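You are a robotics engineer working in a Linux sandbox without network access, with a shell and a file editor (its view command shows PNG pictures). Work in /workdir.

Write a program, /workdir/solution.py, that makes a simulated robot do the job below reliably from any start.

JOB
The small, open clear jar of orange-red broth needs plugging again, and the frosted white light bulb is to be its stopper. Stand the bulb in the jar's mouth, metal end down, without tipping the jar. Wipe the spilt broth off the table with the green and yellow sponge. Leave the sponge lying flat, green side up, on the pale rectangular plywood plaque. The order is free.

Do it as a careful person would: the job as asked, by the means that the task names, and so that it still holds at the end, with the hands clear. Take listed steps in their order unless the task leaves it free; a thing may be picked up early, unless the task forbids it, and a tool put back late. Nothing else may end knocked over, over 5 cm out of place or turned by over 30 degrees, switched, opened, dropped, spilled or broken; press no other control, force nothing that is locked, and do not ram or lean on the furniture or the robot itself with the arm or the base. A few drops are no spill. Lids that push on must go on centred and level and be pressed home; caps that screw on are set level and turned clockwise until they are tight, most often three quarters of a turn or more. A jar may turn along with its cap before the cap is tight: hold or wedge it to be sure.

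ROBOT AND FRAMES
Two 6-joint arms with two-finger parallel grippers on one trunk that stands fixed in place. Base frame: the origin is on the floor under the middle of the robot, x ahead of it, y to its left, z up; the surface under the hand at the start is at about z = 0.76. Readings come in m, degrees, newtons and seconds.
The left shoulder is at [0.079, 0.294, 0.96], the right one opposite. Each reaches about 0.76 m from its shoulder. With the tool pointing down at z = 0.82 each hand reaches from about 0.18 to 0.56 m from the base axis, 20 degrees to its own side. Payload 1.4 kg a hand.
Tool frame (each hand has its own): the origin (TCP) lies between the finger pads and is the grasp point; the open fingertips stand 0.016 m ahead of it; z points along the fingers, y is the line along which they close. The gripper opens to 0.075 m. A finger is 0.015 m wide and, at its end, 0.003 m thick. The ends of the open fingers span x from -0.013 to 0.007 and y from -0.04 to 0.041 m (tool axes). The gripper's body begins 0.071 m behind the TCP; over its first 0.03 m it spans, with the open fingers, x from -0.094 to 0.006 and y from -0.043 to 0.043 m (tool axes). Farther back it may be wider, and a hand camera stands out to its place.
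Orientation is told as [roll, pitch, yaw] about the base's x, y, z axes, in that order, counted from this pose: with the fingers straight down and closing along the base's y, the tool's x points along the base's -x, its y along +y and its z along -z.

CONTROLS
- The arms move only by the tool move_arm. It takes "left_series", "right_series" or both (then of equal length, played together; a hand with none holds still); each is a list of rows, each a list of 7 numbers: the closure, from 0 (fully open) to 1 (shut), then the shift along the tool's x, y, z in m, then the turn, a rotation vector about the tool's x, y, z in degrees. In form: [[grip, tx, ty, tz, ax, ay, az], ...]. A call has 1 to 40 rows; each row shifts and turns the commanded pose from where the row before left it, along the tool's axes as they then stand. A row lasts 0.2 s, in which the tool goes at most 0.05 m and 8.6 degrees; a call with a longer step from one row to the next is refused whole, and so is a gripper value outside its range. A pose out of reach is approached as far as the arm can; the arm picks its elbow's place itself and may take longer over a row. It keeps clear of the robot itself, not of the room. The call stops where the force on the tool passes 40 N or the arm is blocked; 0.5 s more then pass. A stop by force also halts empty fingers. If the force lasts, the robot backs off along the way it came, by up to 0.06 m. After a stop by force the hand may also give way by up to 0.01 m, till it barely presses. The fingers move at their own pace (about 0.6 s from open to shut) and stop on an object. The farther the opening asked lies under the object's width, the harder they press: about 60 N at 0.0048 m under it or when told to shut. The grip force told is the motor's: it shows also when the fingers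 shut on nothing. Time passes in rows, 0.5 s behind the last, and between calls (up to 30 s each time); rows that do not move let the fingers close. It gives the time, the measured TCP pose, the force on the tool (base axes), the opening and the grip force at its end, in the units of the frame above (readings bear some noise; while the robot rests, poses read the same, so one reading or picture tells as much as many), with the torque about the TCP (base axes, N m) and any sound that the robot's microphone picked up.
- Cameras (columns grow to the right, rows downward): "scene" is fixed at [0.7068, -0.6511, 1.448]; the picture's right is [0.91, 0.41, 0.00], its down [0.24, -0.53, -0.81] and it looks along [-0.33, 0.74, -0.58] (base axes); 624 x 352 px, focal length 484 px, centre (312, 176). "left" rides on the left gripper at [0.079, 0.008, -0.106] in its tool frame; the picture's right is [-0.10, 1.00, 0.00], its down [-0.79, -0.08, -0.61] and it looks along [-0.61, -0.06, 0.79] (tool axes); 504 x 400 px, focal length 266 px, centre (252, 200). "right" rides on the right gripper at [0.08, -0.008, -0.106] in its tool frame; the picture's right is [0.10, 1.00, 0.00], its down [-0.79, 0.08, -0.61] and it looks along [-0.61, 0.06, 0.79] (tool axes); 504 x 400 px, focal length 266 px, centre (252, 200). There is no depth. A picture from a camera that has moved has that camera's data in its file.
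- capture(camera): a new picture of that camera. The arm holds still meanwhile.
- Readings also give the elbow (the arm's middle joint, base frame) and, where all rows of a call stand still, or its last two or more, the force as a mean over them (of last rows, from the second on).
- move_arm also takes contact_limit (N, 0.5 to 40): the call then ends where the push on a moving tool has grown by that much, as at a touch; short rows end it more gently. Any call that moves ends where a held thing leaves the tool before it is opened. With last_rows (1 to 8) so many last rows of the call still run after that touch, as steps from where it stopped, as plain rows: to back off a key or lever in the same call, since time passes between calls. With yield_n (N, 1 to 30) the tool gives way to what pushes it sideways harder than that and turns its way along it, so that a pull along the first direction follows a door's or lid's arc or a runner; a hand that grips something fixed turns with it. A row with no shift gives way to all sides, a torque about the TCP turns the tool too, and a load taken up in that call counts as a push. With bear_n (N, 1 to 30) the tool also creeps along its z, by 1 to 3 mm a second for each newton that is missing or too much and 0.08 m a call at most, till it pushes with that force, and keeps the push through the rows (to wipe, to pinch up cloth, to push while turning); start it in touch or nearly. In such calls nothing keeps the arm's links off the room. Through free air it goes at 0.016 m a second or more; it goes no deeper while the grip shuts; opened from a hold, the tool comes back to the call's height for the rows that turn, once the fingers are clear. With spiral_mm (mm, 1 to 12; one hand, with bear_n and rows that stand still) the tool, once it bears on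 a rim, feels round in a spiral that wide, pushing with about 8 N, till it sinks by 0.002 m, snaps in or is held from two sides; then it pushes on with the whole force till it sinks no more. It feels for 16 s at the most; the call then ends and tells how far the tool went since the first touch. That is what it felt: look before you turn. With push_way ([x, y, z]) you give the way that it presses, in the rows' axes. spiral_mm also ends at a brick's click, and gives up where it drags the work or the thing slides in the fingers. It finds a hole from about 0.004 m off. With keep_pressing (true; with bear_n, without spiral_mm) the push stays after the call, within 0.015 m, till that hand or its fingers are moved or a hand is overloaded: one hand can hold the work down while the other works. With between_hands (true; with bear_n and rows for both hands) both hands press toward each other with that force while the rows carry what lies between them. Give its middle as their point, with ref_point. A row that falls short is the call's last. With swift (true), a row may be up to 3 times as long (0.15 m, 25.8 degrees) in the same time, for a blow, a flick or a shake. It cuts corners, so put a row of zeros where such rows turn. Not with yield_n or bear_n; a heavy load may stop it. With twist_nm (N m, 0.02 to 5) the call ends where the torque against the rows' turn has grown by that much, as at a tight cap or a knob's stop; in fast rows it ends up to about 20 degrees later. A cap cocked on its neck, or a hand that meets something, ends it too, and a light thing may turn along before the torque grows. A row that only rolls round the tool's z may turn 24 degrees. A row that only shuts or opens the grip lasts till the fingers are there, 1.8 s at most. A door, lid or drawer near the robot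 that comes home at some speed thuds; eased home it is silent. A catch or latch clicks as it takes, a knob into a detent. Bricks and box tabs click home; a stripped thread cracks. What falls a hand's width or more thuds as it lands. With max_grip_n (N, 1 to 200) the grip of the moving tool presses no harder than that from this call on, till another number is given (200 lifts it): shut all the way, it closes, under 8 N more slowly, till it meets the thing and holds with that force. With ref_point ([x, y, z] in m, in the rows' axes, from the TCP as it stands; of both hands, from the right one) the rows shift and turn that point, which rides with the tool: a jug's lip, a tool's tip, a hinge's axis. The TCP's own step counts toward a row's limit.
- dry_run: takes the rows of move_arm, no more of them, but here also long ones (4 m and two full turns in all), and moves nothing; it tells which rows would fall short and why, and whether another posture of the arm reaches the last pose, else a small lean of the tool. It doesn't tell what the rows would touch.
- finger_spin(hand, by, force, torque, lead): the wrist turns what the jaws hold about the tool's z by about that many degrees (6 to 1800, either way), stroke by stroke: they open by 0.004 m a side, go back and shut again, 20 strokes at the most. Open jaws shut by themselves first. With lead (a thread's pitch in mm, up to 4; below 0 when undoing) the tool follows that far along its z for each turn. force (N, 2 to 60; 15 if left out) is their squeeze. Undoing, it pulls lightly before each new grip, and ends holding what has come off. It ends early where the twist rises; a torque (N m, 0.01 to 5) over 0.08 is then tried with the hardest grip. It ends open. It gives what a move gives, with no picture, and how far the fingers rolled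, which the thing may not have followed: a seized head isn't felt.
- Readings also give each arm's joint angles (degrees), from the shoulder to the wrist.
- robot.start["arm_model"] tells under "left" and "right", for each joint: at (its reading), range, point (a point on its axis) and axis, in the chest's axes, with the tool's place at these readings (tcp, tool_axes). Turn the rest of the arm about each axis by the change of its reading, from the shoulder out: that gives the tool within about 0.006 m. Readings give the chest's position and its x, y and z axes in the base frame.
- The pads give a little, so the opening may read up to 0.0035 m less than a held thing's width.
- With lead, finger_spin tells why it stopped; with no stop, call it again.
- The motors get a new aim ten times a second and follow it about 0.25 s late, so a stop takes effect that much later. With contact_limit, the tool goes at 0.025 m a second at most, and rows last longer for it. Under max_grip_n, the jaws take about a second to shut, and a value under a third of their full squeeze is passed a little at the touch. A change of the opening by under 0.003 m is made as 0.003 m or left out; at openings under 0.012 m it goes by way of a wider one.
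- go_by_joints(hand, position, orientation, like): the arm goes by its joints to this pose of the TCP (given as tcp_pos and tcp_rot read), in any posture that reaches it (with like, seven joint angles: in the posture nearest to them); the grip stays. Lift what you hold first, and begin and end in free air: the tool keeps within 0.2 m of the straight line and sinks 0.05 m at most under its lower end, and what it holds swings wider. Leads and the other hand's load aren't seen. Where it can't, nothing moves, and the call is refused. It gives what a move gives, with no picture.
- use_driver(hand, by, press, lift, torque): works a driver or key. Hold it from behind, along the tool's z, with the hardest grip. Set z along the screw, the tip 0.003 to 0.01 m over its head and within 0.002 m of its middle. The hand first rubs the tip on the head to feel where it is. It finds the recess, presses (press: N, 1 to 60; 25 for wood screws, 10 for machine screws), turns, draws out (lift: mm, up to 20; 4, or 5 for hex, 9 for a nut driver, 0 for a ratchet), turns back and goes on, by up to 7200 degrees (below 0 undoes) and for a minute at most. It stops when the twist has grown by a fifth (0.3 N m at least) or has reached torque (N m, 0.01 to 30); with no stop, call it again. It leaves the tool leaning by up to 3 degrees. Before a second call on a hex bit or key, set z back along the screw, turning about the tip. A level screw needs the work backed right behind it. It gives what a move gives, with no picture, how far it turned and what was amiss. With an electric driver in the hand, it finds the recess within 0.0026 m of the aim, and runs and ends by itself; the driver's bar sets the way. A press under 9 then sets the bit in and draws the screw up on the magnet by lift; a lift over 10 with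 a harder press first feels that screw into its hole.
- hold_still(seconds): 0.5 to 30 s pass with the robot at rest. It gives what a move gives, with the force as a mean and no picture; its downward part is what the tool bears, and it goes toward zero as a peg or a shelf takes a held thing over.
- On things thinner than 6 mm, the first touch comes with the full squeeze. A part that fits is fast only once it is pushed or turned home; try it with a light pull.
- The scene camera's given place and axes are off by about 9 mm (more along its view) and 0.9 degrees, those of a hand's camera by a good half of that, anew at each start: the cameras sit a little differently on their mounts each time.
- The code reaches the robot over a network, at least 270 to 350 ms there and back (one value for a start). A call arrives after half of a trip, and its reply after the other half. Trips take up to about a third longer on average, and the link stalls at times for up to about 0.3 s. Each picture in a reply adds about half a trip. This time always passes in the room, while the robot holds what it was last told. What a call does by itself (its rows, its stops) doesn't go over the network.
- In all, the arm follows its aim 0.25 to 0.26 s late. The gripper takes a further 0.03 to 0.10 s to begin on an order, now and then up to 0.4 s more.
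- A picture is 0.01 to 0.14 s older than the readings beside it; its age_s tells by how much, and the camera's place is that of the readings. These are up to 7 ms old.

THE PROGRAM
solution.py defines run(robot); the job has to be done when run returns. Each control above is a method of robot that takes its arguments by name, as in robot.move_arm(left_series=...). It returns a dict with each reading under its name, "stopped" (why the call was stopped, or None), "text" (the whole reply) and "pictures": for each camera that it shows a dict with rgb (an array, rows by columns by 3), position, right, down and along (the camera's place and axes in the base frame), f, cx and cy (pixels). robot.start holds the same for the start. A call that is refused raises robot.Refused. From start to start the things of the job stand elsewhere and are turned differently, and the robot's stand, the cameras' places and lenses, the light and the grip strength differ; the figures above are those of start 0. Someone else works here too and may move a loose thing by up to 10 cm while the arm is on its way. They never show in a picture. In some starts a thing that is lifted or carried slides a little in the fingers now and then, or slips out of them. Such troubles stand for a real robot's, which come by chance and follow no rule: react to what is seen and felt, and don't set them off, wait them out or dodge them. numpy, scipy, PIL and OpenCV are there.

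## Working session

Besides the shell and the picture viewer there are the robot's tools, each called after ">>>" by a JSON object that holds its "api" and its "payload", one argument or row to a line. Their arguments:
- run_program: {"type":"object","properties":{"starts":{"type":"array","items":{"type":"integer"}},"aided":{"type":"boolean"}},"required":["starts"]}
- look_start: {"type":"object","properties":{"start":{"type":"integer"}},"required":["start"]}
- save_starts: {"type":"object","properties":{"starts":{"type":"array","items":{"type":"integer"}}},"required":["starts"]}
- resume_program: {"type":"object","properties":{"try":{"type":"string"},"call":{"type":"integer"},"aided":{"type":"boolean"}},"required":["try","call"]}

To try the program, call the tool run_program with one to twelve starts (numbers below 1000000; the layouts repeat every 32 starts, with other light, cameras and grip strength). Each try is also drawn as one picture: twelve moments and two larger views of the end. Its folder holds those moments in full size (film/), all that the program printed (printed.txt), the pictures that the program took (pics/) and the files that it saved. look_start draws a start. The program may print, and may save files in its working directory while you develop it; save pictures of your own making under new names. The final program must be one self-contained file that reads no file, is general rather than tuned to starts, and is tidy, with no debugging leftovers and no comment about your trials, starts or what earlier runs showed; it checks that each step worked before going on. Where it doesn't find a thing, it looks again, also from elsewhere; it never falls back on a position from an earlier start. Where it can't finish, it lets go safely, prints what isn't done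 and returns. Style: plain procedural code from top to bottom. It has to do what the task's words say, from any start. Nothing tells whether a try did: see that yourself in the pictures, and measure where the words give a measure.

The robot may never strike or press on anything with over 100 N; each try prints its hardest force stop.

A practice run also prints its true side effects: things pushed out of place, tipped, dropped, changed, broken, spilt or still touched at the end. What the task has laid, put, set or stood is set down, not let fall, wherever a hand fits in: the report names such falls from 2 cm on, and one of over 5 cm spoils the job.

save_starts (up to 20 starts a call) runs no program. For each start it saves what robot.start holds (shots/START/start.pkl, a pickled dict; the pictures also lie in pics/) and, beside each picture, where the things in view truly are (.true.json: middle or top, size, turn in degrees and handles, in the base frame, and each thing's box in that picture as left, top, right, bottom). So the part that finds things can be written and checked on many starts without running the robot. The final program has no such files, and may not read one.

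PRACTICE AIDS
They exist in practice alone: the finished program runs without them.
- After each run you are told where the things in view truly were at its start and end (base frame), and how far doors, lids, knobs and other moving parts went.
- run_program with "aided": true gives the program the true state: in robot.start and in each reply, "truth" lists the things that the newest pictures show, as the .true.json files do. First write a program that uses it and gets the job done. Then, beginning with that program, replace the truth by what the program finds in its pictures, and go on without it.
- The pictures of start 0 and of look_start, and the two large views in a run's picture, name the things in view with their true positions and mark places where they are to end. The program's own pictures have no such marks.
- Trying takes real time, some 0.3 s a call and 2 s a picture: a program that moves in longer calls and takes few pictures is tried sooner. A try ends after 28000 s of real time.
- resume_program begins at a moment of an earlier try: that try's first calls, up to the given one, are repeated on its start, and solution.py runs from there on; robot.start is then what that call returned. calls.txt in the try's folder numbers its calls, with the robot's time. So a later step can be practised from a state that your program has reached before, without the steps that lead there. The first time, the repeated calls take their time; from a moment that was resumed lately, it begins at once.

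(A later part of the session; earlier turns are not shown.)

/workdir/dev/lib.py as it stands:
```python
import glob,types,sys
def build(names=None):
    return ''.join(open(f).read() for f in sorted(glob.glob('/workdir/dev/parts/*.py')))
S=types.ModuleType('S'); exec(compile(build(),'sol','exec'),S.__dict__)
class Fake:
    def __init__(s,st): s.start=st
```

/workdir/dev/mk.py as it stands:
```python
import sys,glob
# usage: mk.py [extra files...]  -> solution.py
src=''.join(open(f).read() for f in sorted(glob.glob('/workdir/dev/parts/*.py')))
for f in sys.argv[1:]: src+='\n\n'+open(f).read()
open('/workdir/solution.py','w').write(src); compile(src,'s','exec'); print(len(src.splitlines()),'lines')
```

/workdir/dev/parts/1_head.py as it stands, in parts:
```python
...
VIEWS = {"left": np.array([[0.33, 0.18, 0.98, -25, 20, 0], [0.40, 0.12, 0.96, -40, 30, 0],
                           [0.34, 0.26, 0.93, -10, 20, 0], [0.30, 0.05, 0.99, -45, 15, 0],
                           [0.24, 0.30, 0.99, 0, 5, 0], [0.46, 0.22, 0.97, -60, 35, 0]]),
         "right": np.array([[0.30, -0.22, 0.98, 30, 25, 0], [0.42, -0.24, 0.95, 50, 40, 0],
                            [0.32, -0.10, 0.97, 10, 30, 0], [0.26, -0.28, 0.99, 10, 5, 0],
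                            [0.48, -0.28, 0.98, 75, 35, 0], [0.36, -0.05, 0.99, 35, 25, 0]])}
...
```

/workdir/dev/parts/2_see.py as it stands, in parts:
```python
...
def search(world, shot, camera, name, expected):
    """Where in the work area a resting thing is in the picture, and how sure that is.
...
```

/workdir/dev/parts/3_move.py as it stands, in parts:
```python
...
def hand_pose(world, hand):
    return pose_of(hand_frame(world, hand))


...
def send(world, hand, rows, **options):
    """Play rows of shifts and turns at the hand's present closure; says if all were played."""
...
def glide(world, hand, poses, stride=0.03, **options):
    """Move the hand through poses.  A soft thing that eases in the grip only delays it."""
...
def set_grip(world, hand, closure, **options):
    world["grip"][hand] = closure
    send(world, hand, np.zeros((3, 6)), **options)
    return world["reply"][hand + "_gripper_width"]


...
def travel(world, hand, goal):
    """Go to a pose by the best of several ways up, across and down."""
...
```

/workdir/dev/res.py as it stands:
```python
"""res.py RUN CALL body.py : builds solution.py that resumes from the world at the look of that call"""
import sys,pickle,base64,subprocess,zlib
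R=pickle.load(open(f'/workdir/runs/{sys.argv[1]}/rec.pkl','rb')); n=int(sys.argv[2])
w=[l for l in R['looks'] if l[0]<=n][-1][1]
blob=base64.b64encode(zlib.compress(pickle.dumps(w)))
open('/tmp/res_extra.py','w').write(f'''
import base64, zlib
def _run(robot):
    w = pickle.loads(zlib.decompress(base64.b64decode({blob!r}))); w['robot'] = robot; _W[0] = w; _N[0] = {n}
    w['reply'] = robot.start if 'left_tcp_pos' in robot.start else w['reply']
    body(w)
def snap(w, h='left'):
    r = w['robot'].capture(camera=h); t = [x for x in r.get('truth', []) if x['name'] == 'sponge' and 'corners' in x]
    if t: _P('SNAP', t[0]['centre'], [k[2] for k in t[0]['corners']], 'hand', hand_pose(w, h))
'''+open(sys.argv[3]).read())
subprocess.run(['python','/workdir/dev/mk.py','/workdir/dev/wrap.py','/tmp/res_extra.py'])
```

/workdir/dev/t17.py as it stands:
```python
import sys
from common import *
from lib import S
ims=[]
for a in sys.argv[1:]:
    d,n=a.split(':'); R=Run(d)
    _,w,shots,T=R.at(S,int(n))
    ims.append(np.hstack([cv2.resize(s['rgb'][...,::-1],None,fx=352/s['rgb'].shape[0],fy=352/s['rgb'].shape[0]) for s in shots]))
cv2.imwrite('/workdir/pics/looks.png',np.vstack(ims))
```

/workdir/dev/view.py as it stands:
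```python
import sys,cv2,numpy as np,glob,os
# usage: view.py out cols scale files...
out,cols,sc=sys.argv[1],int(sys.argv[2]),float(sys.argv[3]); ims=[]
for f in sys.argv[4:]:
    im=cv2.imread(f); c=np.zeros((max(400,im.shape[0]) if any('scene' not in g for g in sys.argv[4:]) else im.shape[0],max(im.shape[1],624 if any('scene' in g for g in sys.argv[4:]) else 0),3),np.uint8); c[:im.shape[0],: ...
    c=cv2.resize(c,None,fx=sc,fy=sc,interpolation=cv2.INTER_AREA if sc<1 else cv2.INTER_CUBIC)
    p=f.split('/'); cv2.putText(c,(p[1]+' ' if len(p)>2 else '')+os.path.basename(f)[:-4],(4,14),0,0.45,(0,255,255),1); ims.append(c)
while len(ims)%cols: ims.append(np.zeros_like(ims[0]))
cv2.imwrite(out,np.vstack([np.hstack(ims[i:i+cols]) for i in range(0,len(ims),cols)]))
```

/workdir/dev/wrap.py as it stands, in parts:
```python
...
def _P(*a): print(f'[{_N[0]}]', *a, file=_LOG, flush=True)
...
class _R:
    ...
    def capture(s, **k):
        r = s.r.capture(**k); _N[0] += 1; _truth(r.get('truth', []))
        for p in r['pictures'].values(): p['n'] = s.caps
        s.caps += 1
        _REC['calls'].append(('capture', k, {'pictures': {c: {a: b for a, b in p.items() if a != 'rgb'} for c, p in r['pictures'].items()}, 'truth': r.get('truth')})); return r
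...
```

>>> {"api": "run_program", "payload": {
  "starts": [21,22,23,24,25,26,27,28,29,30,31,46],
  "aided": true
}}

```text
start 21: the program ran to its end; ended at 197 s after 106 calls; force stops 0; side effects: none; picture: runs/015_start21/film.png
truly, at the start (base frame, m): frosted bulb middle [0.43, -0.19, 0.817], turned -90.0 degrees; bead jar top [0.332, -0.049, 0.764], turned 177.0 degrees; sponge middle [0.325, 0.136, 0.776]; plywood plaque top [0.294, -0.163, 0.772], turned -59.0 degrees; white mixing cup middle [0.43, -0.19, 0.79], turned -90.0 degrees; plywood plaque middle [0.294, -0.163, 0.766], turned 29.0 degrees; bead jar middle [0.332, -0.049, 0.809], turned 177.0 degrees; tweezers middle [0.561, -0.427, 0.764], turned -90.0 degrees; tweezers arm middle [0.551, -0.435, 0.764], turned to -0.0 degrees (shut 0.0, open 4.0); wide craft stick middle [0.614, 0.063, 0.761], turned -23.0 degrees
truly, at the end (base frame, m): frosted bulb middle [0.332, -0.049, 0.856], turned -63.0 degrees; bead jar top [0.332, -0.049, 0.764], turned 177.0 degrees; sponge middle [0.295, -0.164, 0.788]; plywood plaque top [0.294, -0.163, 0.772], turned -59.0 degrees; plywood plaque middle [0.294, -0.163, 0.766], turned 29.0 degrees; tweezers arm middle [0.551, -0.435, 0.764], turned to -0.0 degrees (shut 0.0, open 4.0); tweezers middle [0.561, -0.427, 0.764], turned -90.0 degrees; white mixing cup middle [0.43, -0.19, 0.79], turned -90.0 degrees; hard rubber glue board middle [0.59, -0.61, 0.761], turned -88.0 degrees
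truly, parts that move: tweezers arm turns from 0 (shut) to 4 (open) degrees: -0 at the start, -0 to -0 on the way, -0 at the end; turntable plate turns from 0 (shut) to 360 (open) degrees: -0 at the start, -0 to -0 on the way, -0 at the end; glue gun trigger turns from 0 (shut) to 20 (open) degrees: -0 at the start, -0 to -0 on the way, -0 at the end; glue gun switch slides from 0 (shut) to 6 (open) mm: -0 at the start, -0 to -0 on the way, -0 at the end

start 22: the program ran to its end; ended at 217 s after 105 calls; force stops 0; side effects: none; picture: runs/015_start22/film.png
truly, at the start (base frame, m): frosted bulb middle [0.53, -0.09, 0.817], turned -90.0 degrees; bead jar top [0.432, 0.021, 0.764], turned 145.0 degrees; sponge middle [0.48, 0.171, 0.776]; plywood plaque top [0.353, 0.15, 0.772], turned 130.0 degrees; plywood plaque middle [0.353, 0.15, 0.766], turned -142.0 degrees; bead jar middle [0.432, 0.021, 0.809], turned 145.0 degrees; white mixing cup middle [0.53, -0.09, 0.79], turned -90.0 degrees; tweezers arm middle [0.651, -0.334, 0.764], turned to -0.0 degrees (shut 0.0, open 4.0); tweezers middle [0.661, -0.327, 0.764], turned -90.0 degrees; wide craft stick middle [0.713, 0.163, 0.761], turned -23.0 degrees
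truly, at the end (base frame, m): frosted bulb middle [0.432, 0.021, 0.856], turned -72.0 degrees; bead jar top [0.432, 0.021, 0.764], turned 145.0 degrees; sponge middle [0.354, 0.153, 0.788]; plywood plaque top [0.353, 0.15, 0.772], turned 130.0 degrees; plywood plaque middle [0.353, 0.15, 0.766], turned -142.0 degrees
truly, parts that move: tweezers arm turns from 0 (shut) to 4 (open) degrees: -0 at the start, -0 to -0 on the way, -0 at the end; turntable plate turns from 0 (shut) to 360 (open) degrees: -0 at the start, -0 to -0 on the way, -0 at the end; glue gun trigger turns from 0 (shut) to 20 (open) degrees: -0 at the start, -0 to -0 on the way, -0 at the end

start 23: the program ran to its end; ended at 242 s after 119 calls; force stops 0; side effects: none; picture: runs/015_start23/film.png
truly, at the start (base frame, m): frosted bulb middle [0.48, -0.14, 0.817], turned -90.0 degrees; bead jar top [0.592, -0.091, 0.764], turned 111.0 degrees; sponge middle [0.382, 0.094, 0.776]; plywood plaque top [0.348, -0.163, 0.772], turned 145.0 degrees; plywood plaque middle [0.348, -0.163, 0.766], turned -127.0 degrees; white mixing cup middle [0.48, -0.14, 0.79], turned -90.0 degrees; bead jar middle [0.592, -0.091, 0.809], turned 111.0 degrees; tweezers middle [0.611, -0.377, 0.764], turned -90.0 degrees; tweezers arm middle [0.601, -0.384, 0.764], turned to -0.0 degrees (shut 0.0, open 4.0); wide craft stick middle [0.663, 0.113, 0.761], turned -23.0 degrees; plastic grass tuft middle [0.727, -0.417, 0.769], turned -102.0 degrees
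truly, at the end (base frame, m): frosted bulb middle [0.592, -0.091, 0.856], turned -90.0 degrees; bead jar top [0.592, -0.091, 0.764], turned 111.0 degrees; sponge middle [0.348, -0.16, 0.788]; plywood plaque top [0.348, -0.163, 0.772], turned 145.0 degrees; plywood plaque middle [0.348, -0.163, 0.766], turned -127.0 degrees; tweezers arm middle [0.601, -0.384, 0.764], turned to -0.0 degrees (shut 0.0, open 4.0); tweezers middle [0.611, -0.377, 0.764], turned -90.0 degrees; white mixing cup middle [0.48, -0.14, 0.79], turned -90.0 degrees
truly, parts that move: tweezers arm turns from 0 (shut) to 4 (open) degrees: -0 at the start, -0 to -0 on the way, -0 at the end; turntable plate turns from 0 (shut) to 360 (open) degrees: -0 at the start, -0 to -0 on the way, -0 at the end; glue gun trigger turns from 0 (shut) to 20 (open) degrees: -0 at the start, -0 to -0 on the way, -0 at the end
the plaque has been moved

start 24: the program ran to its end; ended at 214 s after 112 calls; force stops 0; side effects: none; picture: runs/015_start24/film.png
truly, at the start (base frame, m): frosted bulb middle [0.43, -0.14, 0.817], turned -90.0 degrees; bead jar top [0.552, -0.01, 0.764], turned -69.0 degrees; sponge middle [0.329, 0.228, 0.776]; plywood plaque top [0.308, 0.029, 0.772], turned 123.0 degrees; plywood plaque middle [0.308, 0.029, 0.766], turned -149.0 degrees; bead jar middle [0.552, -0.01, 0.809], turned -69.0 degrees; tweezers arm middle [0.551, -0.385, 0.764], turned to -0.0 degrees (shut 0.0, open 4.0); tweezers middle [0.561, -0.377, 0.764], turned -90.0 degrees; wide craft stick middle [0.614, 0.113, 0.761], turned -23.0 degrees; white mixing cup middle [0.43, -0.14, 0.79], turned -90.0 degrees; hard rubber glue board middle [0.59, -0.56, 0.761], turned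 -88.0 degrees; plastic grass tuft middle [0.676, -0.417, 0.769], turned -102.0 degrees
truly, at the end (base frame, m): frosted bulb middle [0.552, -0.01, 0.856], turned -84.0 degrees; bead jar top [0.552, -0.01, 0.764], turned -69.0 degrees; sponge middle [0.31, 0.033, 0.788]; plywood plaque top [0.308, 0.029, 0.772], turned 123.0 degrees; sanding block middle [0.505, 0.61, 0.775], turned -90.0 degrees; tweezers arm middle [0.551, -0.385, 0.764], turned to -0.0 degrees (shut 0.0, open 4.0); tweezers middle [0.561, -0.377, 0.764], turned -90.0 degrees; white mixing cup middle [0.43, -0.14, 0.79], turned -90.0 degrees; hard rubber glue board middle [0.59, -0.56, 0.761], turned -88.0 degrees; turntable plate middle [0.63, 0.55, 0.803], turned to -0.0 degrees (shut 0.0, open 360.0); painting turntable middle [0.63, 0.55, 0.779], turned -90.0 degrees
truly, parts that move: tweezers arm turns from 0 (shut) to 4 (open) degrees: -0 at the start, -0 to -0 on the way, -0 at the end; turntable plate turns from 0 (shut) to 360 (open) degrees: -0 at the start, -0 to -0 on the way, -0 at the end; glue gun trigger turns from 0 (shut) to 20 (open) degrees: -0 at the start, -0 to -0 on the way, -0 at the end

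start 25: the program ran to its end; ended at 213 s after 108 calls; force stops 0; side effects: none; picture: runs/015_start25/film.png
truly, at the start (base frame, m): frosted bulb middle [0.48, -0.09, 0.817], turned -90.0 degrees; bead jar top [0.577, -0.023, 0.764], turned 51.0 degrees; sponge middle [0.369, 0.155, 0.776]; plywood plaque top [0.303, -0.036, 0.772], turned 55.0 degrees; plywood plaque middle [0.303, -0.036, 0.766], turned 143.0 degrees; white mixing cup middle [0.48, -0.09, 0.79], turned -90.0 degrees; bead jar middle [0.577, -0.023, 0.809], turned 51.0 degrees; tweezers arm middle [0.601, -0.335, 0.764], turned to -0.0 degrees (shut 0.0, open 4.0); tweezers middle [0.611, -0.327, 0.764], turned -90.0 degrees; wide craft stick middle [0.664, 0.163, 0.761], turned -23.0 degrees; hard rubber glue board middle [0.64, -0.51, 0.761], turned -88.0 degrees
truly, at the end (base frame, m): frosted bulb middle [0.577, -0.023, 0.856], turned -93.0 degrees; bead jar top [0.577, -0.023, 0.764], turned 51.0 degrees; sponge middle [0.302, -0.034, 0.788]; plywood plaque top [0.303, -0.036, 0.772], turned 55.0 degrees; tweezers arm middle [0.601, -0.335, 0.764], turned to -0.0 degrees (shut 0.0, open 4.0); tweezers middle [0.611, -0.327, 0.764], turned -90.0 degrees
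truly, parts that move: tweezers arm turns from 0 (shut) to 4 (open) degrees: -0 at the start, -0 to -0 on the way, -0 at the end; turntable plate turns from 0 (shut) to 360 (open) degrees: -0 at the start, -0 to -0 on the way, -0 at the end; glue gun trigger turns from 0 (shut) to 20 (open) degrees: -0 at the start, -0 to -0 on the way, -0 at the end

start 26: the program ran to its end; ended at 207 s after 107 calls; force stops 0; side effects: none; picture: runs/015_start26/film.png
truly, at the start (base frame, m): frosted bulb middle [0.48, -0.19, 0.817], turned -90.0 degrees; bead jar top [0.481, -0.089, 0.764], turned -171.0 degrees; sponge middle [0.429, 0.038, 0.776]; plywood plaque top [0.318, -0.127, 0.772], turned -101.0 degrees; bead jar middle [0.481, -0.089, 0.809], turned -171.0 degrees; plywood plaque middle [0.318, -0.127, 0.766], turned -13.0 degrees; white mixing cup middle [0.48, -0.19, 0.79], turned -90.0 degrees; wide craft stick middle [0.664, 0.063, 0.761], turned -23.0 degrees; tweezers arm middle [0.601, -0.435, 0.764], turned to -0.0 degrees (shut 0.0, open 4.0); tweezers middle [0.611, -0.427, 0.764], turned -90.0 degrees
truly, at the end (base frame, m): frosted bulb middle [0.481, -0.089, 0.856], turned -103.0 degrees; bead jar top [0.481, -0.089, 0.764], turned -171.0 degrees; sponge middle [0.322, -0.128, 0.788]; plywood plaque top [0.318, -0.127, 0.772], turned -101.0 degrees; sanding block middle [0.555, 0.56, 0.775], turned -90.0 degrees; plywood plaque middle [0.318, -0.127, 0.766], turned -13.0 degrees; white mixing cup middle [0.48, -0.19, 0.79], turned -90.0 degrees; tweezers arm middle [0.601, -0.435, 0.764], turned to -0.0 degrees (shut 0.0, open 4.0); tweezers middle [0.611, -0.427, 0.764], turned -90.0 degrees
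truly, parts that move: tweezers arm turns from 0 (shut) to 4 (open) degrees: -0 at the start, -0 to -0 on the way, -0 at the end; turntable plate turns from 0 (shut) to 360 (open) degrees: -0 at the start, -0 to -0 on the way, -0 at the end

start 27: the program ran to its end; ended at 193 s after 107 calls; force stops 0; side effects: none; picture: runs/015_start27/film.png
truly, at the start (base frame, m): frosted bulb middle [0.43, -0.14, 0.817], turned -90.0 degrees; bead jar top [0.582, -0.008, 0.764], turned -92.0 degrees; sponge middle [0.318, 0.232, 0.776]; plywood plaque top [0.27, -0.046, 0.772], turned 168.0 degrees; plywood plaque middle [0.27, -0.046, 0.766], turned -104.0 degrees; tweezers arm middle [0.551, -0.385, 0.764], turned to -0.0 degrees (shut 0.0, open 4.0); tweezers middle [0.561, -0.377, 0.764], turned -90.0 degrees; white mixing cup middle [0.43, -0.14, 0.79], turned -90.0 degrees; bead jar middle [0.582, -0.008, 0.809], turned -92.0 degrees; hard rubber glue board middle [0.59, -0.56, 0.761], turned -88.0 degrees; wide craft stick middle [0.614, 0.113, 0.761], turned -23.0 degrees; plastic grass tuft middle [0.676, -0.417, 0.769], turned -102.0 degrees
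truly, at the end (base frame, m): frosted bulb middle [0.582, -0.008, 0.856], turned -86.0 degrees; bead jar top [0.582, -0.008, 0.764], turned -92.0 degrees; sponge middle [0.27, -0.05, 0.788]; plywood plaque top [0.27, -0.046, 0.772], turned 168.0 degrees; sanding block middle [0.505, 0.61, 0.775], turned -90.0 degrees; tweezers arm middle [0.551, -0.385, 0.764], turned to -0.0 degrees (shut 0.0, open 4.0); tweezers middle [0.561, -0.377, 0.764], turned -90.0 degrees; white mixing cup middle [0.43, -0.14, 0.79], turned -90.0 degrees; hard rubber glue board middle [0.59, -0.56, 0.761], turned -88.0 degrees; turntable plate middle [0.63, 0.55, 0.803], turned to -0.0 degrees (shut 0.0, open 360.0); painting turntable middle [0.63, 0.55, 0.779], turned -90.0 degrees
truly, parts that move: tweezers arm turns from 0 (shut) to 4 (open) degrees: -0 at the start, -0 to -0 on the way, -0 at the end; turntable plate turns from 0 (shut) to 360 (open) degrees: -0 at the start, -0 to -0 on the way, -0 at the end; glue gun trigger turns from 0 (shut) to 20 (open) degrees: -0 at the start, -0 to -0 on the way, -0 at the end

start 28: the program ran to its end; ended at 207 s after 104 calls; force stops 0; side effects: none; picture: runs/015_start28/film.png
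truly, at the start (base frame, m): frosted bulb middle [0.48, -0.19, 0.817], turned -90.0 degrees; bead jar top [0.537, -0.099, 0.764], turned -112.0 degrees; sponge middle [0.316, 0.1, 0.776]; plywood plaque top [0.38, -0.043, 0.772], turned -98.0 degrees; plywood plaque middle [0.38, -0.043, 0.766], turned -10.0 degrees; bead jar middle [0.537, -0.099, 0.809], turned -112.0 degrees; white mixing cup middle [0.48, -0.19, 0.79], turned -90.0 degrees; wide craft stick middle [0.664, 0.063, 0.761], turned -23.0 degrees; tweezers arm middle [0.601, -0.435, 0.764], turned to -0.0 degrees (shut 0.0, open 4.0); tweezers middle [0.611, -0.427, 0.764], turned -90.0 degrees
truly, at the end (base frame, m): frosted bulb middle [0.538, -0.099, 0.856], turned -83.0 degrees; bead jar top [0.537, -0.099, 0.764], turned -112.0 degrees; sponge middle [0.383, -0.043, 0.788]; plywood plaque top [0.38, -0.043, 0.772], turned -98.0 degrees; sanding block middle [0.555, 0.56, 0.775], turned -90.0 degrees; white mixing cup middle [0.48, -0.19, 0.79], turned -90.0 degrees; tweezers arm middle [0.601, -0.435, 0.764], turned to -0.0 degrees (shut 0.0, open 4.0); tweezers middle [0.611, -0.427, 0.764], turned -90.0 degrees
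truly, parts that move: tweezers arm turns from 0 (shut) to 4 (open) degrees: -0 at the start, -0 to -0 on the way, -0 at the end; turntable plate turns from 0 (shut) to 360 (open) degrees: -0 at the start, -0 to -0 on the way, -0 at the end; glue gun trigger turns from 0 (shut) to 20 (open) degrees: -0 at the start, -0 to -0 on the way, -0 at the end; glue gun switch slides from 0 (shut) to 6 (open) mm: -0 at the start, -0 to -0 on the way, -0 at the end

start 29: the program ran to its end; ended at 215 s after 115 calls; force stops 0; side effects: none; picture: runs/015_start29/film.png
truly, at the start (base frame, m): frosted bulb middle [0.48, -0.09, 0.817], turned -90.0 degrees; bead jar top [0.565, -0.016, 0.764], turned 82.0 degrees; sponge middle [0.398, 0.269, 0.776]; plywood plaque top [0.337, 0.072, 0.772], turned -108.0 degrees; plywood plaque middle [0.337, 0.072, 0.766], turned -20.0 degrees; bead jar middle [0.565, -0.016, 0.809], turned 82.0 degrees; white mixing cup middle [0.48, -0.09, 0.79], turned -90.0 degrees; tweezers arm middle [0.601, -0.335, 0.764], turned to -0.0 degrees (shut 0.0, open 4.0); tweezers middle [0.611, -0.327, 0.764], turned -90.0 degrees; hard rubber glue board middle [0.64, -0.51, 0.761], turned -88.0 degrees; wide craft stick middle [0.664, 0.163, 0.761], turned -23.0 degrees
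truly, at the end (base frame, m): frosted bulb middle [0.565, -0.016, 0.856], turned -88.0 degrees; bead jar top [0.565, -0.016, 0.764], turned 83.0 degrees; sponge middle [0.34, 0.073, 0.788]; plywood plaque top [0.337, 0.072, 0.772], turned -108.0 degrees; plywood plaque middle [0.337, 0.072, 0.766], turned -20.0 degrees; tweezers arm middle [0.601, -0.335, 0.764], turned to -0.0 degrees (shut 0.0, open 4.0); tweezers middle [0.611, -0.327, 0.764], turned -90.0 degrees
truly, parts that move: tweezers arm turns from 0 (shut) to 4 (open) degrees: -0 at the start, -0 to -0 on the way, -0 at the end; turntable plate turns from 0 (shut) to 360 (open) degrees: -0 at the start, -0 to -0 on the way, -0 at the end; glue gun trigger turns from 0 (shut) to 20 (open) degrees: -0 at the start, -0 to -0 on the way, -0 at the end

start 30: the program ran to its end; ended at 239 s after 126 calls; force stops 0; side effects: none; picture: runs/015_start30/film.png
truly, at the start (base frame, m): frosted bulb middle [0.48, -0.14, 0.817], turned -90.0 degrees; bead jar top [0.566, -0.062, 0.764], turned 168.0 degrees; sponge middle [0.42, 0.262, 0.776]; plywood plaque top [0.365, -0.146, 0.772], turned 123.0 degrees; tweezers arm middle [0.601, -0.385, 0.764], turned to -0.0 degrees (shut 0.0, open 4.0); tweezers middle [0.611, -0.377, 0.764], turned -90.0 degrees; hard rubber glue board middle [0.64, -0.56, 0.761], turned -88.0 degrees; plywood plaque middle [0.365, -0.146, 0.766], turned -149.0 degrees; bead jar middle [0.566, -0.062, 0.809], turned 168.0 degrees; white mixing cup middle [0.48, -0.14, 0.79], turned -90.0 degrees; plywood disc middle [0.6, -0.75, 0.763], turned -50.0 degrees; wide craft stick middle [0.664, 0.113, 0.761], turned -23.0 degrees
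truly, at the end (base frame, m): frosted bulb middle [0.48, -0.14, 0.817], turned -90.0 degrees; bead jar top [0.566, -0.062, 0.764], turned 168.0 degrees; sponge middle [0.575, -0.069, 0.874]; plywood plaque top [0.365, -0.146, 0.772], turned 123.0 degrees; plywood plaque middle [0.365, -0.146, 0.766], turned -149.0 degrees; white mixing cup middle [0.48, -0.14, 0.79], turned -90.0 degrees; bead jar middle [0.566, -0.062, 0.809], turned 168.0 degrees; wide craft stick middle [0.664, 0.113, 0.761], turned -23.0 degrees; sanding block middle [0.555, 0.61, 0.775], turned -90.0 degrees
truly, parts that move: tweezers arm turns from 0 (shut) to 4 (open) degrees: -0 at the start, -0 to -0 on the way, -0 at the end; turntable plate turns from 0 (shut) to 360 (open) degrees: -0 at the start, -0 to -0 on the way, -0 at the end; glue gun trigger turns from 0 (shut) to 20 (open) degrees: -0 at the start, -0 to -0 on the way, -0 at the end
the sponge does not show in the hand
the sponge does not show in the hand
the sponge does not show in the hand
the sponge does not show in the hand
the bulb is not in the jar
could not find the jar

start 31: the program ran to its end; ended at 222 s after 116 calls; force stops 0; side effects: none; picture: runs/015_start31/film.png
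truly, at the start (base frame, m): frosted bulb middle [0.53, -0.19, 0.817], turned -90.0 degrees; bead jar top [0.67, -0.124, 0.764], turned 96.0 degrees; sponge middle [0.449, 0.132, 0.776]; plywood plaque top [0.423, -0.197, 0.772], turned -84.0 degrees; plywood plaque middle [0.423, -0.197, 0.766], turned 4.0 degrees; white mixing cup middle [0.53, -0.19, 0.79], turned -90.0 degrees; tweezers arm middle [0.651, -0.435, 0.764], turned to -0.0 degrees (shut 0.0, open 4.0); tweezers middle [0.661, -0.427, 0.764], turned -90.0 degrees; hard rubber glue board middle [0.69, -0.61, 0.761], turned -88.0 degrees
truly, at the end (base frame, m): frosted bulb middle [0.67, -0.124, 0.856], turned -98.0 degrees; bead jar top [0.67, -0.124, 0.764], turned 96.0 degrees; sponge middle [0.427, -0.201, 0.788]; plywood plaque top [0.423, -0.197, 0.772], turned -84.0 degrees; plywood plaque middle [0.423, -0.197, 0.766], turned 4.0 degrees; white mixing cup middle [0.53, -0.19, 0.79], turned -90.0 degrees
truly, parts that move: tweezers arm turns from 0 (shut) to 4 (open) degrees: -0 at the start, -0 to -0 on the way, -0 at the end; turntable plate turns from 0 (shut) to 360 (open) degrees: -0 at the start, -0 to -0 on the way, -0 at the end; glue gun trigger turns from 0 (shut) to 20 (open) degrees: -0 at the start, -0 to -0 on the way, -0 at the end

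start 46: the program ran to its end; ended at 221 s after 110 calls; force stops 0; side effects: none; picture: runs/015_start46/film.png
truly, at the start (base frame, m): frosted bulb middle [0.48, -0.19, 0.817], turned -90.0 degrees; sponge middle [0.477, 0.225, 0.776]; plywood plaque top [0.289, -0.046, 0.772], turned 133.0 degrees; plywood plaque middle [0.289, -0.046, 0.766], turned -139.0 degrees; tweezers arm middle [0.601, -0.435, 0.764], turned to -0.0 degrees (shut 0.0, open 4.0); tweezers middle [0.611, -0.427, 0.764], turned -90.0 degrees; bead jar middle [0.606, -0.081, 0.809], turned -90.0 degrees; white mixing cup middle [0.48, -0.19, 0.79], turned -90.0 degrees; wide craft stick middle [0.664, 0.063, 0.761], turned -23.0 degrees; hard rubber glue board middle [0.64, -0.61, 0.761], turned -88.0 degrees
truly, at the end (base frame, m): frosted bulb middle [0.606, -0.081, 0.856], turned -82.0 degrees; sponge middle [0.284, -0.044, 0.788]; plywood plaque top [0.289, -0.046, 0.772], turned 133.0 degrees; sanding block middle [0.555, 0.56, 0.775], turned -90.0 degrees; white mixing cup middle [0.48, -0.19, 0.79], turned -90.0 degrees; tweezers arm middle [0.601, -0.435, 0.764], turned to -0.0 degrees (shut 0.0, open 4.0); tweezers middle [0.611, -0.427, 0.764], turned -90.0 degrees
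truly, parts that move: tweezers arm turns from 0 (shut) to 4 (open) degrees: -0 at the start, -0 to -0 on the way, -0 at the end; turntable plate turns from 0 (shut) to 360 (open) degrees: -0 at the start, -0 to -0 on the way, -0 at the end; glue gun trigger turns from 0 (shut) to 20 (open) degrees: -0 at the start, -0 to -0 on the way, -0 at the end
```

```bash
cd /workdir; cat > dev/sum.sh <<'E'
#!/bin/bash
for d in "$@"; do echo "== $d $(grep -c '  mv ' $d/log.txt) moves"; awk '/> (wipe|lay_sponge|seat_bulb|pick_bulb|pick_sponge|release|plug_jar|clean_up)/{st=$3} /!!/||/Traceback/{print} /spill left \(/{n++; if(n>1)print} /TRUTH MOVED/{ if(!(st=="release" && ($4=="sponge"||$4=="bulb"))) print}' $d/log.txt | tr -s ' ' | cut -c1-130; done
E
chmod +x dev/sum.sh; dev/sum.sh runs/015_*
```

```text
== runs/015_start21 64 moves
== runs/015_start22 65 moves
== runs/015_start23 73 moves
[56] !! lay_sponge Setback the plaque has been moved
== runs/015_start24 72 moves
== runs/015_start25 68 moves
== runs/015_start26 67 moves
== runs/015_start27 67 moves
== runs/015_start28 64 moves
== runs/015_start29 75 moves
== runs/015_start30 71 moves
[50] !! wipe Setback the sponge does not show in the hand
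[54] !! wipe Setback the sponge does not show in the hand
[58] !! wipe Setback the sponge does not show in the hand
[62] !! wipe Setback the sponge does not show in the hand
[108] !! plug_jar Setback the bulb is not in the jar
[126] !! look_around Unfinished could not find the jar
== runs/015_start31 76 moves
== runs/015_start46 70 moves
```

```bash
cd /workdir/dev && grep -e 'held' -e 'mv' -e look ../runs/015_start30/log.txt | sed -n '/^\[28\]/,/^\[50\]/p' | cut -c1-140 | awk 'NR<4||NR%2==0||/held/'; sed -n '/> lay_sponge/,/!!/p' ../runs/015_start23/log.txt | grep look; python t17.py 015_start30:28 015_start30:50
```

```text
[28]    held sponge true-est [ 9.  1. -4.] tilt true 0.0 est [-19.   1.] dyaw -1 ('corners z', [0.858, 0.862, 0.86, 0.857])
[29]    held sponge true-est [ 9.  1. -4.] tilt true 0.0 est [-19.   1.] dyaw -1 ('corners z', [0.858, 0.862, 0.86, 0.857])
[29] look s:bu,ja,pl,st l:ja,pl,st | bu(-7,5) ja(-9,5) pl(-7,4) st(-11,4) 1.5s
[30]  mv l 20 [  0.5     0.101   0.816 -17.517  39.906   0.019] F [0 0 2] w 0.0378 6.0 t 63.0 
[32]  mv l 4 [  0.502   0.102   0.789 -16.679  40.521  -0.291] F [ 0 -1  4] w 0.0379 7.2 t 66.0 
[34]  mv l 2 [  0.502   0.102   0.786 -16.702  40.821  -0.259] F [-4  2  4] w 0.038 7.0 t 68.5 
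[36]  mv l 10 [  0.533   0.186   0.783 -16.886  44.16   -2.638] F [ 0 -4  5] w 0.038 7.1 t 73.2 bear_n push_way 
[38]  mv l 10 [  0.518   0.136   0.781 -17.028  45.79    4.89 ] F [2 4 7] w 0.038 7.4 t 77.4 bear_n push_way 
[40]  mv l 10 [  0.524   0.155   0.779 -16.339  46.94   -5.043] F [-4 -4  8] w 0.0381 7.8 t 82.1 bear_n push_way 
[42]  mv l 10 [  0.52    0.147   0.778 -17.156  47.45    5.959] F [-2  7  8] w 0.0381 8.3 t 86.8 bear_n push_way 
[44]  mv l 4 [  0.495   0.094   0.782 -16.679  43.352   2.443] F [2 1 2] w 0.0381 7.4 t 90.4 
[46]  mv l 7 [  0.491   0.105   0.817 -17.394  36.704  -0.21 ] F [ 2  0 -2] w 0.0379 6.9 t 94.4 
[48]  mv l 19 [  0.393   0.106   0.872 -41.776  21.687   0.88 ] F [ 0 -1  1] w 0.0379 6.6 t 100.7 
[49]    held sponge true-est [ 9. -4. -4.] tilt true 0.0 est [-18.   1.] dyaw -1 ('corners z', [0.858, 0.863, 0.862, 0.858])
[50]    held sponge true-est [ 9. -4. -4.] tilt true 0.0 est [-18.   1.] dyaw -1 ('corners z', [0.858, 0.863, 0.862, 0.858])
[53] look s:bu,ja,pl l:pl | bu(15,4) ja(14,4) pl(17,3) 1.1s
[56] look s:bu,ja l:pl | bu(16,3) ja(14,4) pl(37,14) 1.1s
[62] look s:bu,ja,pl l:bu,pl | bu(17,1) ja(15,2) pl(19,1) 2.7s
[65] look s:bu,ja,pl l:pl | bu(17,1) ja(16,2) pl(20,1) 1.3s
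[68] look s:bu,ja,pl l:pl | bu(18,1) ja(16,2) pl(21,-0) 2.8s
[75] look s:bu,ja,sp l:sp | bu(18,0) ja(17,1) sp(21,1) 1.4s
[76] > look_around right ['jar', 'bulb']
[79] look s:bu,ja,sp r:bu,ja,sp,st | bu(16,-1) ja(14,-1) sp(17,-2) st(13,-4) 1.6s
[82] look s:bu,ja,sp r:bu,ja,st | bu(14,-3) ja(13,-2) sp(15,-2) st(12,-7) 2.0s
[85] look s:bu,ja,sp r:bu,ja,st | bu(14,-2) ja(13,-2) sp(15,-2) st(10,-8) 2.1s
[88] look s:bu,ja,sp r:bu,st | bu(14,-3) ja(12,-3) sp(15,-3) st(10,-9) 1.6s
[100] look s:ja,sp r:ja,st | ja(11,-4) sp(14,-3) st(13,-10) 1.6s
[104] look s:ja,sp r:st | ja(11,-3) sp(14,-3) st(12,-8) 1.2s
[111] look s:ja,sp r:ja,st | ja(11,-3) sp(14,-3) st(14,-10) 1.2s
[118] look s:bu,ja,sp r:bu,ja,st | bu(11,-3) ja(11,-4) sp(14,-3) st(12,-8) 1.5sTraceback (most recent call last):
  File "/workdir/dev/t17.py", line 7, in <module>
    _,w,shots,T=R.at(S,int(n))
                ~~~~^^^^^^^^^^
  File "/workdir/dev/common.py", line 42, in at
    def at(s,S,n): return s.look(S,[l[0] for l in s.R['looks']].index(n))
                                   ~~~~~~~~~~~~~~~~~~~~~~~~~~~~~~~~~~^^^
ValueError: 28 is not in list
```

```bash
cd /workdir/dev && python t17.py 015_start30:29 015_start30:50 015_start23:56
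```

```text
(no output)
```

View /workdir/pics/looks.png

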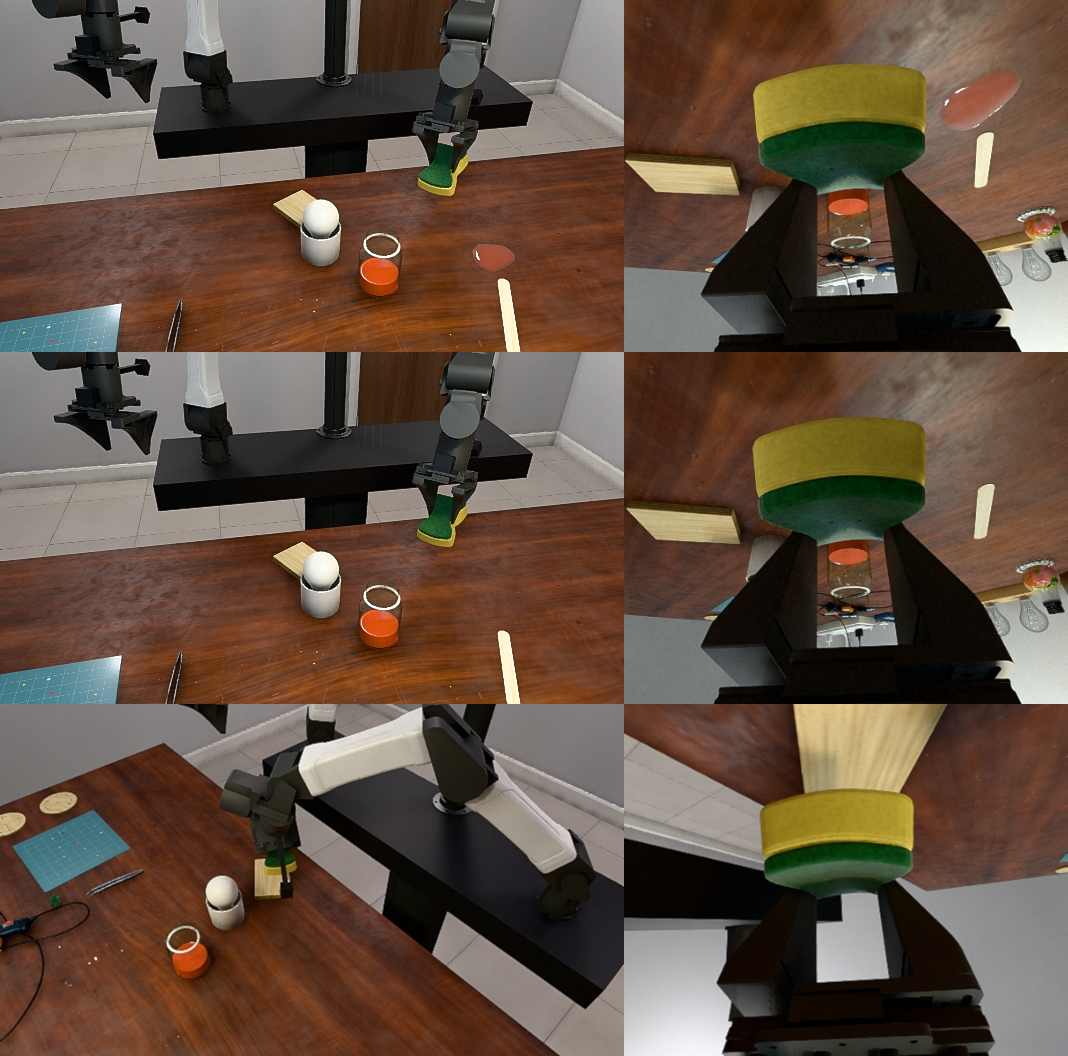

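```bash
cd /workdir && python - <<'E'
import re,glob,numpy as np
for d in sorted(glob.glob('runs/009_*')+glob.glob('runs/010_*')+glob.glob('runs/015_*')):
    L=open(d+'/log.txt').read().splitlines()
    b=[(float(m[1]),*map(float,m[2].split()),*map(float,m[3].split()),float(m[4])) for l in L for m in [re.search(r'bulbfit (\S+) \[(.*?)\] \[(.*?)\] true tilt (\S+)',l)] if m]
    b=np.array(b)
    # sponge offset relative to gauge
    o=[];h=None
    for l in L:
        m=re.search(r'held sponge true-est \[(.*?)\]',l)
        if m: h=np.array(list(map(float,m[1].split())))
        m=re.search(r'\] look .*?(?:ja|pl)\((-?\d+),(-?\d+)\)',l)
        if m and h is not None: o.append(h+[int(m[1]),int(m[2]),0]); h=None
    o=np.array(o)
    print(d[5:],'bulb', ('minshare %.2f'%b[:,0].min(), np.ptp(b[:,1:4],axis=0).round(1).tolist(), b[-1,1:4].tolist(), 'tilt',float(b[:,6].max())) if len(b) else None,'sponge',np.abs(o).max(0))
E
```

```text
009_start0 bulb ('minshare 0.80', [0.1, 0.0, 0.4], [2.2, 0.2, -0.9], 'tilt', 2.0) sponge [2. 8. 8.]
009_start2 bulb ('minshare 0.82', [0.4, 0.1, 0.5], [3.7, 0.2, -0.1], 'tilt', 1.0) sponge [11. 14.  9.]
009_start4 bulb ('minshare 0.88', [0.3, 0.1, 0.3], [3.8, 0.1, -0.6], 'tilt', 1.0) sponge [3. 6. 7.]
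009_start5 bulb ('minshare 0.80', [0.4, 0.0, 0.3], [2.9, 0.1, -2.4], 'tilt', 1.0) sponge [3. 3. 6.]
009_start6 bulb ('minshare 0.88', [0.3, 0.0, 0.1], [-4.3, 0.3, -1.8], 'tilt', 2.0) sponge [6. 3. 4.]
009_start7 bulb ('minshare 0.82', [0.1, 0.0, 0.2], [3.9, 0.2, -0.9], 'tilt', 2.0) sponge [6. 2. 7.]
009_start8 bulb ('minshare 0.80', [0.2, 0.0, 0.4], [-0.5, 0.1, 0.4], 'tilt', 1.0) sponge [4. 3. 5.]
009_start9 bulb ('minshare 0.78', [0.3, 0.0, 0.3], [-3.9, 0.1, -1.5], 'tilt', 2.0) sponge [8. 2. 9.]
010_start10 bulb ('minshare 0.86', [0.8, 0.0, 0.3], [-5.8, 0.1, -2.7], 'tilt', 2.0) sponge [ 4.  3. 11.]
010_start11 bulb ('minshare 0.84', [0.2, 0.2, 0.4], [-4.9, 0.0, -3.0], 'tilt', 1.0) sponge [1. 3. 5.]
010_start12 bulb ('minshare 0.82', [0.3, 0.1, 0.1], [-6.9, 0.1, -3.4], 'tilt', 1.0) sponge [2. 4. 8.]
010_start13 bulb ('minshare 0.82', [0.3, 0.1, 0.4], [-6.8, 0.1, -2.0], 'tilt', 1.0) sponge [2. 3. 6.]
010_start14 bulb ('minshare 0.84', [0.5, 0.0, 0.2], [-4.0, -0.0, -2.8], 'tilt', 2.0) sponge [9. 4. 7.]
010_start15 bulb ('minshare 0.78', [0.2, 0.1, 0.3], [-4.4, 0.0, -2.6], 'tilt', 1.0) sponge [4. 5. 5.]
010_start16 bulb ('minshare 0.86', [0.4, 0.1, 0.4], [0.7, 0.1, -2.8], 'tilt', 1.0) sponge [4. 5. 5.]
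010_start17 bulb ('minshare 0.82', [1.0, 0.2, 0.8], [-6.8, 0.1, -2.1], 'tilt', 2.0) sponge [3. 3. 5.]
010_start18 bulb ('minshare 0.84', [0.6, 0.1, 0.3], [-2.9, 0.1, -3.4], 'tilt', 1.0) sponge [4. 4. 5.]
010_start19 bulb ('minshare 0.84', [0.4, 0.1, 0.2], [-2.2, 0.2, -3.5], 'tilt', 1.0) sponge [1. 1. 6.]
010_start20 bulb ('minshare 0.78', [2.0, 0.2, 0.7], [-12.7, 0.0, -3.4], 'tilt', 3.0) sponge [4. 6. 6.]
010_start21 bulb None sponge [5. 6. 3.]
015_start21 bulb ('minshare 0.82', [0.3, 0.2, 0.6], [0.7, 0.0, -3.9], 'tilt', 1.0) sponge [4. 5. 9.]
015_start22 bulb ('minshare 0.78', [0.1, 0.1, 0.3], [-5.2, -0.2, -3.3], 'tilt', 0.0) sponge [2. 3. 7.]
015_start23 bulb ('minshare 0.86', [0.4, 0.1, 0.6], [-8.9, 0.1, -4.2], 'tilt', 1.0) sponge [9. 7. 8.]
015_start24 bulb ('minshare 0.84', [0.5, 0.0, 0.2], [-3.3, 0.2, -1.9], 'tilt', 2.0) sponge [3. 5. 8.]
015_start25 bulb ('minshare 0.82', [0.1, 0.2, 0.4], [-7.6, -0.1, -3.4], 'tilt', 2.0) sponge [6. 8. 8.]
015_start26 bulb ('minshare 0.76', [0.6, 0.3, 0.6], [-0.7, 0.3, -4.5], 'tilt', 1.0) sponge [3. 5. 6.]
015_start27 bulb ('minshare 0.80', [0.6, 0.1, 1.0], [-4.7, 0.0, -1.2], 'tilt', 1.0) sponge [5. 4. 5.]
015_start28 bulb ('minshare 0.86', [0.3, 0.0, 0.1], [-1.0, 0.0, -3.5], 'tilt', 1.0) sponge [3. 3. 4.]
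015_start29 bulb ('minshare 0.82', [0.2, 0.0, 0.2], [0.4, 0.2, -2.4], 'tilt', 1.0) sponge [3. 5. 4.]
015_start30 bulb None sponge [2. 6. 8.]
015_start31 bulb ('minshare 0.80', [0.5, 0.0, 0.3], [-4.7, -0.0, -4.4], 'tilt', 1.0) sponge [4. 7. 7.]
015_start46 bulb ('minshare 0.54', [0.5, 1.1, 3.3], [0.9, 0.0, -2.9], 'tilt', 4.0) sponge [9. 2. 5.]
```

```bash
cd /workdir/dev && sed -n '/> seat_bulb/,/> release/p' ../runs/015_start25/log.txt | grep -e look -e '  mv' | head -8 | cut -c1-120; cat > /tmp/b.py <<'E'
def body(w):
    pose = hand_pose(w, 'right')
    glide(w, 'right', [np.array([0.50, -0.18, 0.97, *pose[3:]])])
    w['held']['right'] = None
    set_grip(w, 'right', 0.0)
    for i in range(3):
        send(w, 'right', np.zeros((10, 6)))
        r = w['robot'].capture(camera='scene'); _P([t for t in r['truth'] if 'bulb' in t['name']])
    travel(w, 'right', VIEWS['right'][0]); w['robot'].capture(camera='right')
E
n=$(sed -n '/> seat_bulb/,/> release/p' ../runs/015_start25/log.txt | grep look | head -1 | sed 's/\[\([0-9]*\)\].*/\1/'); echo $n; python res.py 015_start25 $n /tmp/b.py
```

```text
[87]  mv r 8 [ 0.555 -0.108  0.973 25.154 45.952 -0.272] F [1 1 2] w 0.0588 16.2 t 177.0 
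[88]  mv r 3 [ 0.552 -0.109  0.955 25.19  44.55  -0.215] F [-1 -1  1] w 0.0588 15.5 t 178.5 
[90] look s:ja,sp,st r:ja,st | ja(2,-8) sp(5,-2) st(6,-13) 1.1s
[91]  mv r 8 [ 0.582 -0.031  0.96  25.97  44.855 -0.615] F [ 0 -1  1] w 0.0588 16.0 t 183.5 
[92]  mv r 2 [ 0.581 -0.031  0.951 24.925 43.955  0.107] F [-5 -3 -2] w 0.0588 16.5 t 184.8 
[93]  mv r 2 [ 0.583 -0.032  0.956 24.917 44.36  -0.381] F [4 2 0] w 0.0588 16.2 t 186.1 
[95] look s:ja,sp,st r:st | ja(3,-8) sp(5,-2) st(3,-11) 1.2s
[96]  mv r 2 [ 0.583 -0.03   0.954 25.074 44.479 -0.243] F [-4 -1 -1] w 0.0588 16.0 t 189.8 
90
1376 lines
```

>>> {"api": "resume_program", "payload": {
  "try": "runs/015_start25",
  "call": 90,
  "aided": true
}}

```text
start 25: the program ran to its end; ended at 197 s after 10 calls; force stops 0; side effects: none; picture: runs/016_start25/film.png
truly, at the start (base frame, m): frosted bulb middle [0.48, -0.09, 0.817], turned -90.0 degrees; bead jar top [0.577, -0.023, 0.764], turned 51.0 degrees; sponge middle [0.369, 0.155, 0.776]; plywood plaque top [0.303, -0.036, 0.772], turned 55.0 degrees; plywood plaque middle [0.303, -0.036, 0.766], turned 143.0 degrees; white mixing cup middle [0.48, -0.09, 0.79], turned -90.0 degrees; bead jar middle [0.577, -0.023, 0.809], turned 51.0 degrees; tweezers arm middle [0.601, -0.335, 0.764], turned to -0.0 degrees (shut 0.0, open 4.0); tweezers middle [0.611, -0.327, 0.764], turned -90.0 degrees; wide craft stick middle [0.664, 0.163, 0.761], turned -23.0 degrees; hard rubber glue board middle [0.64, -0.51, 0.761], turned -88.0 degrees
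truly, at the end (base frame, m): frosted bulb middle [0.438, -0.181, 0.785], turned -91.0 degrees; bead jar top [0.577, -0.023, 0.764], turned 51.0 degrees; sponge middle [0.302, -0.034, 0.788]; plywood plaque top [0.303, -0.036, 0.772], turned 55.0 degrees; plywood plaque middle [0.303, -0.036, 0.766], turned 143.0 degrees; white mixing cup middle [0.48, -0.09, 0.79], turned -90.0 degrees; bead jar middle [0.577, -0.023, 0.809], turned 51.0 degrees; tweezers middle [0.611, -0.327, 0.764], turned -90.0 degrees; tweezers arm middle [0.601, -0.335, 0.764], turned to -0.0 degrees (shut 0.0, open 4.0)
truly, parts that move: tweezers arm turns from 0 (shut) to 4 (open) degrees: -0 at the start, -0 to -0 on the way, -0 at the end; turntable plate turns from 0 (shut) to 360 (open) degrees: -0 at the start, -0 to -0 on the way, -0 at the end
```

```bash
cd /workdir && cut -c1-220 runs/016_start25/log.txt | grep -v held;  python dev/view.py pics/v.png 2 1 $(ls runs/016_start25/pics/*.png | tail -2)
```

```text
[91]  mv r 4 [ 0.5   -0.179  0.963 24.765 43.343  0.017] F [4 1 1] w 0.0588 16.4 t 181.3 
[92]  mv r 3 [ 0.5   -0.179  0.963 24.951 43.545 -0.066] F [3 0 1] w 0.0748 0.0 t 183.1  heard: thud
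[93]  mv r 10 [ 0.5   -0.179  0.963 24.951 43.545 -0.066] F [4 2 1] w 0.0748 0.0 t 186.0 
[94]    TRUTH MOVED bulb [  0.546  -0.103   0.928 -91.      1.   ] -> [  0.438  -0.181   0.785 -91.     77.   ]
[94] [{'name': 'frosted bulb', 'centre': [0.438, -0.181, 0.785], 'size': [0.06, 0.06, 0.106], 'yaw': -91.0, 'tilt': 77, 'foot_top_z': [0.735, 0.834]}]
[95]  mv r 10 [ 0.5   -0.179  0.963 24.951 43.545 -0.066] F [3 1 1] w 0.0748 0.1 t 189.3 
[96] [{'name': 'frosted bulb', 'centre': [0.438, -0.181, 0.785], 'size': [0.06, 0.06, 0.106], 'yaw': -91.0, 'tilt': 77, 'foot_top_z': [0.735, 0.834]}]
[97]  mv r 10 [ 0.5   -0.179  0.963 24.951 43.545 -0.066] F [3 0 0] w 0.0748 0.0 t 192.7 
[98] [{'name': 'frosted bulb', 'centre': [0.438, -0.181, 0.785], 'size': [0.06, 0.06, 0.106], 'yaw': -91.0, 'tilt': 77, 'foot_top_z': [0.735, 0.834]}]
[99]  mv r 10 [ 0.304 -0.221  0.982 30.124 25.924 -0.025] F [3 0 1] w 0.0748 0.0 t 196.2 
```

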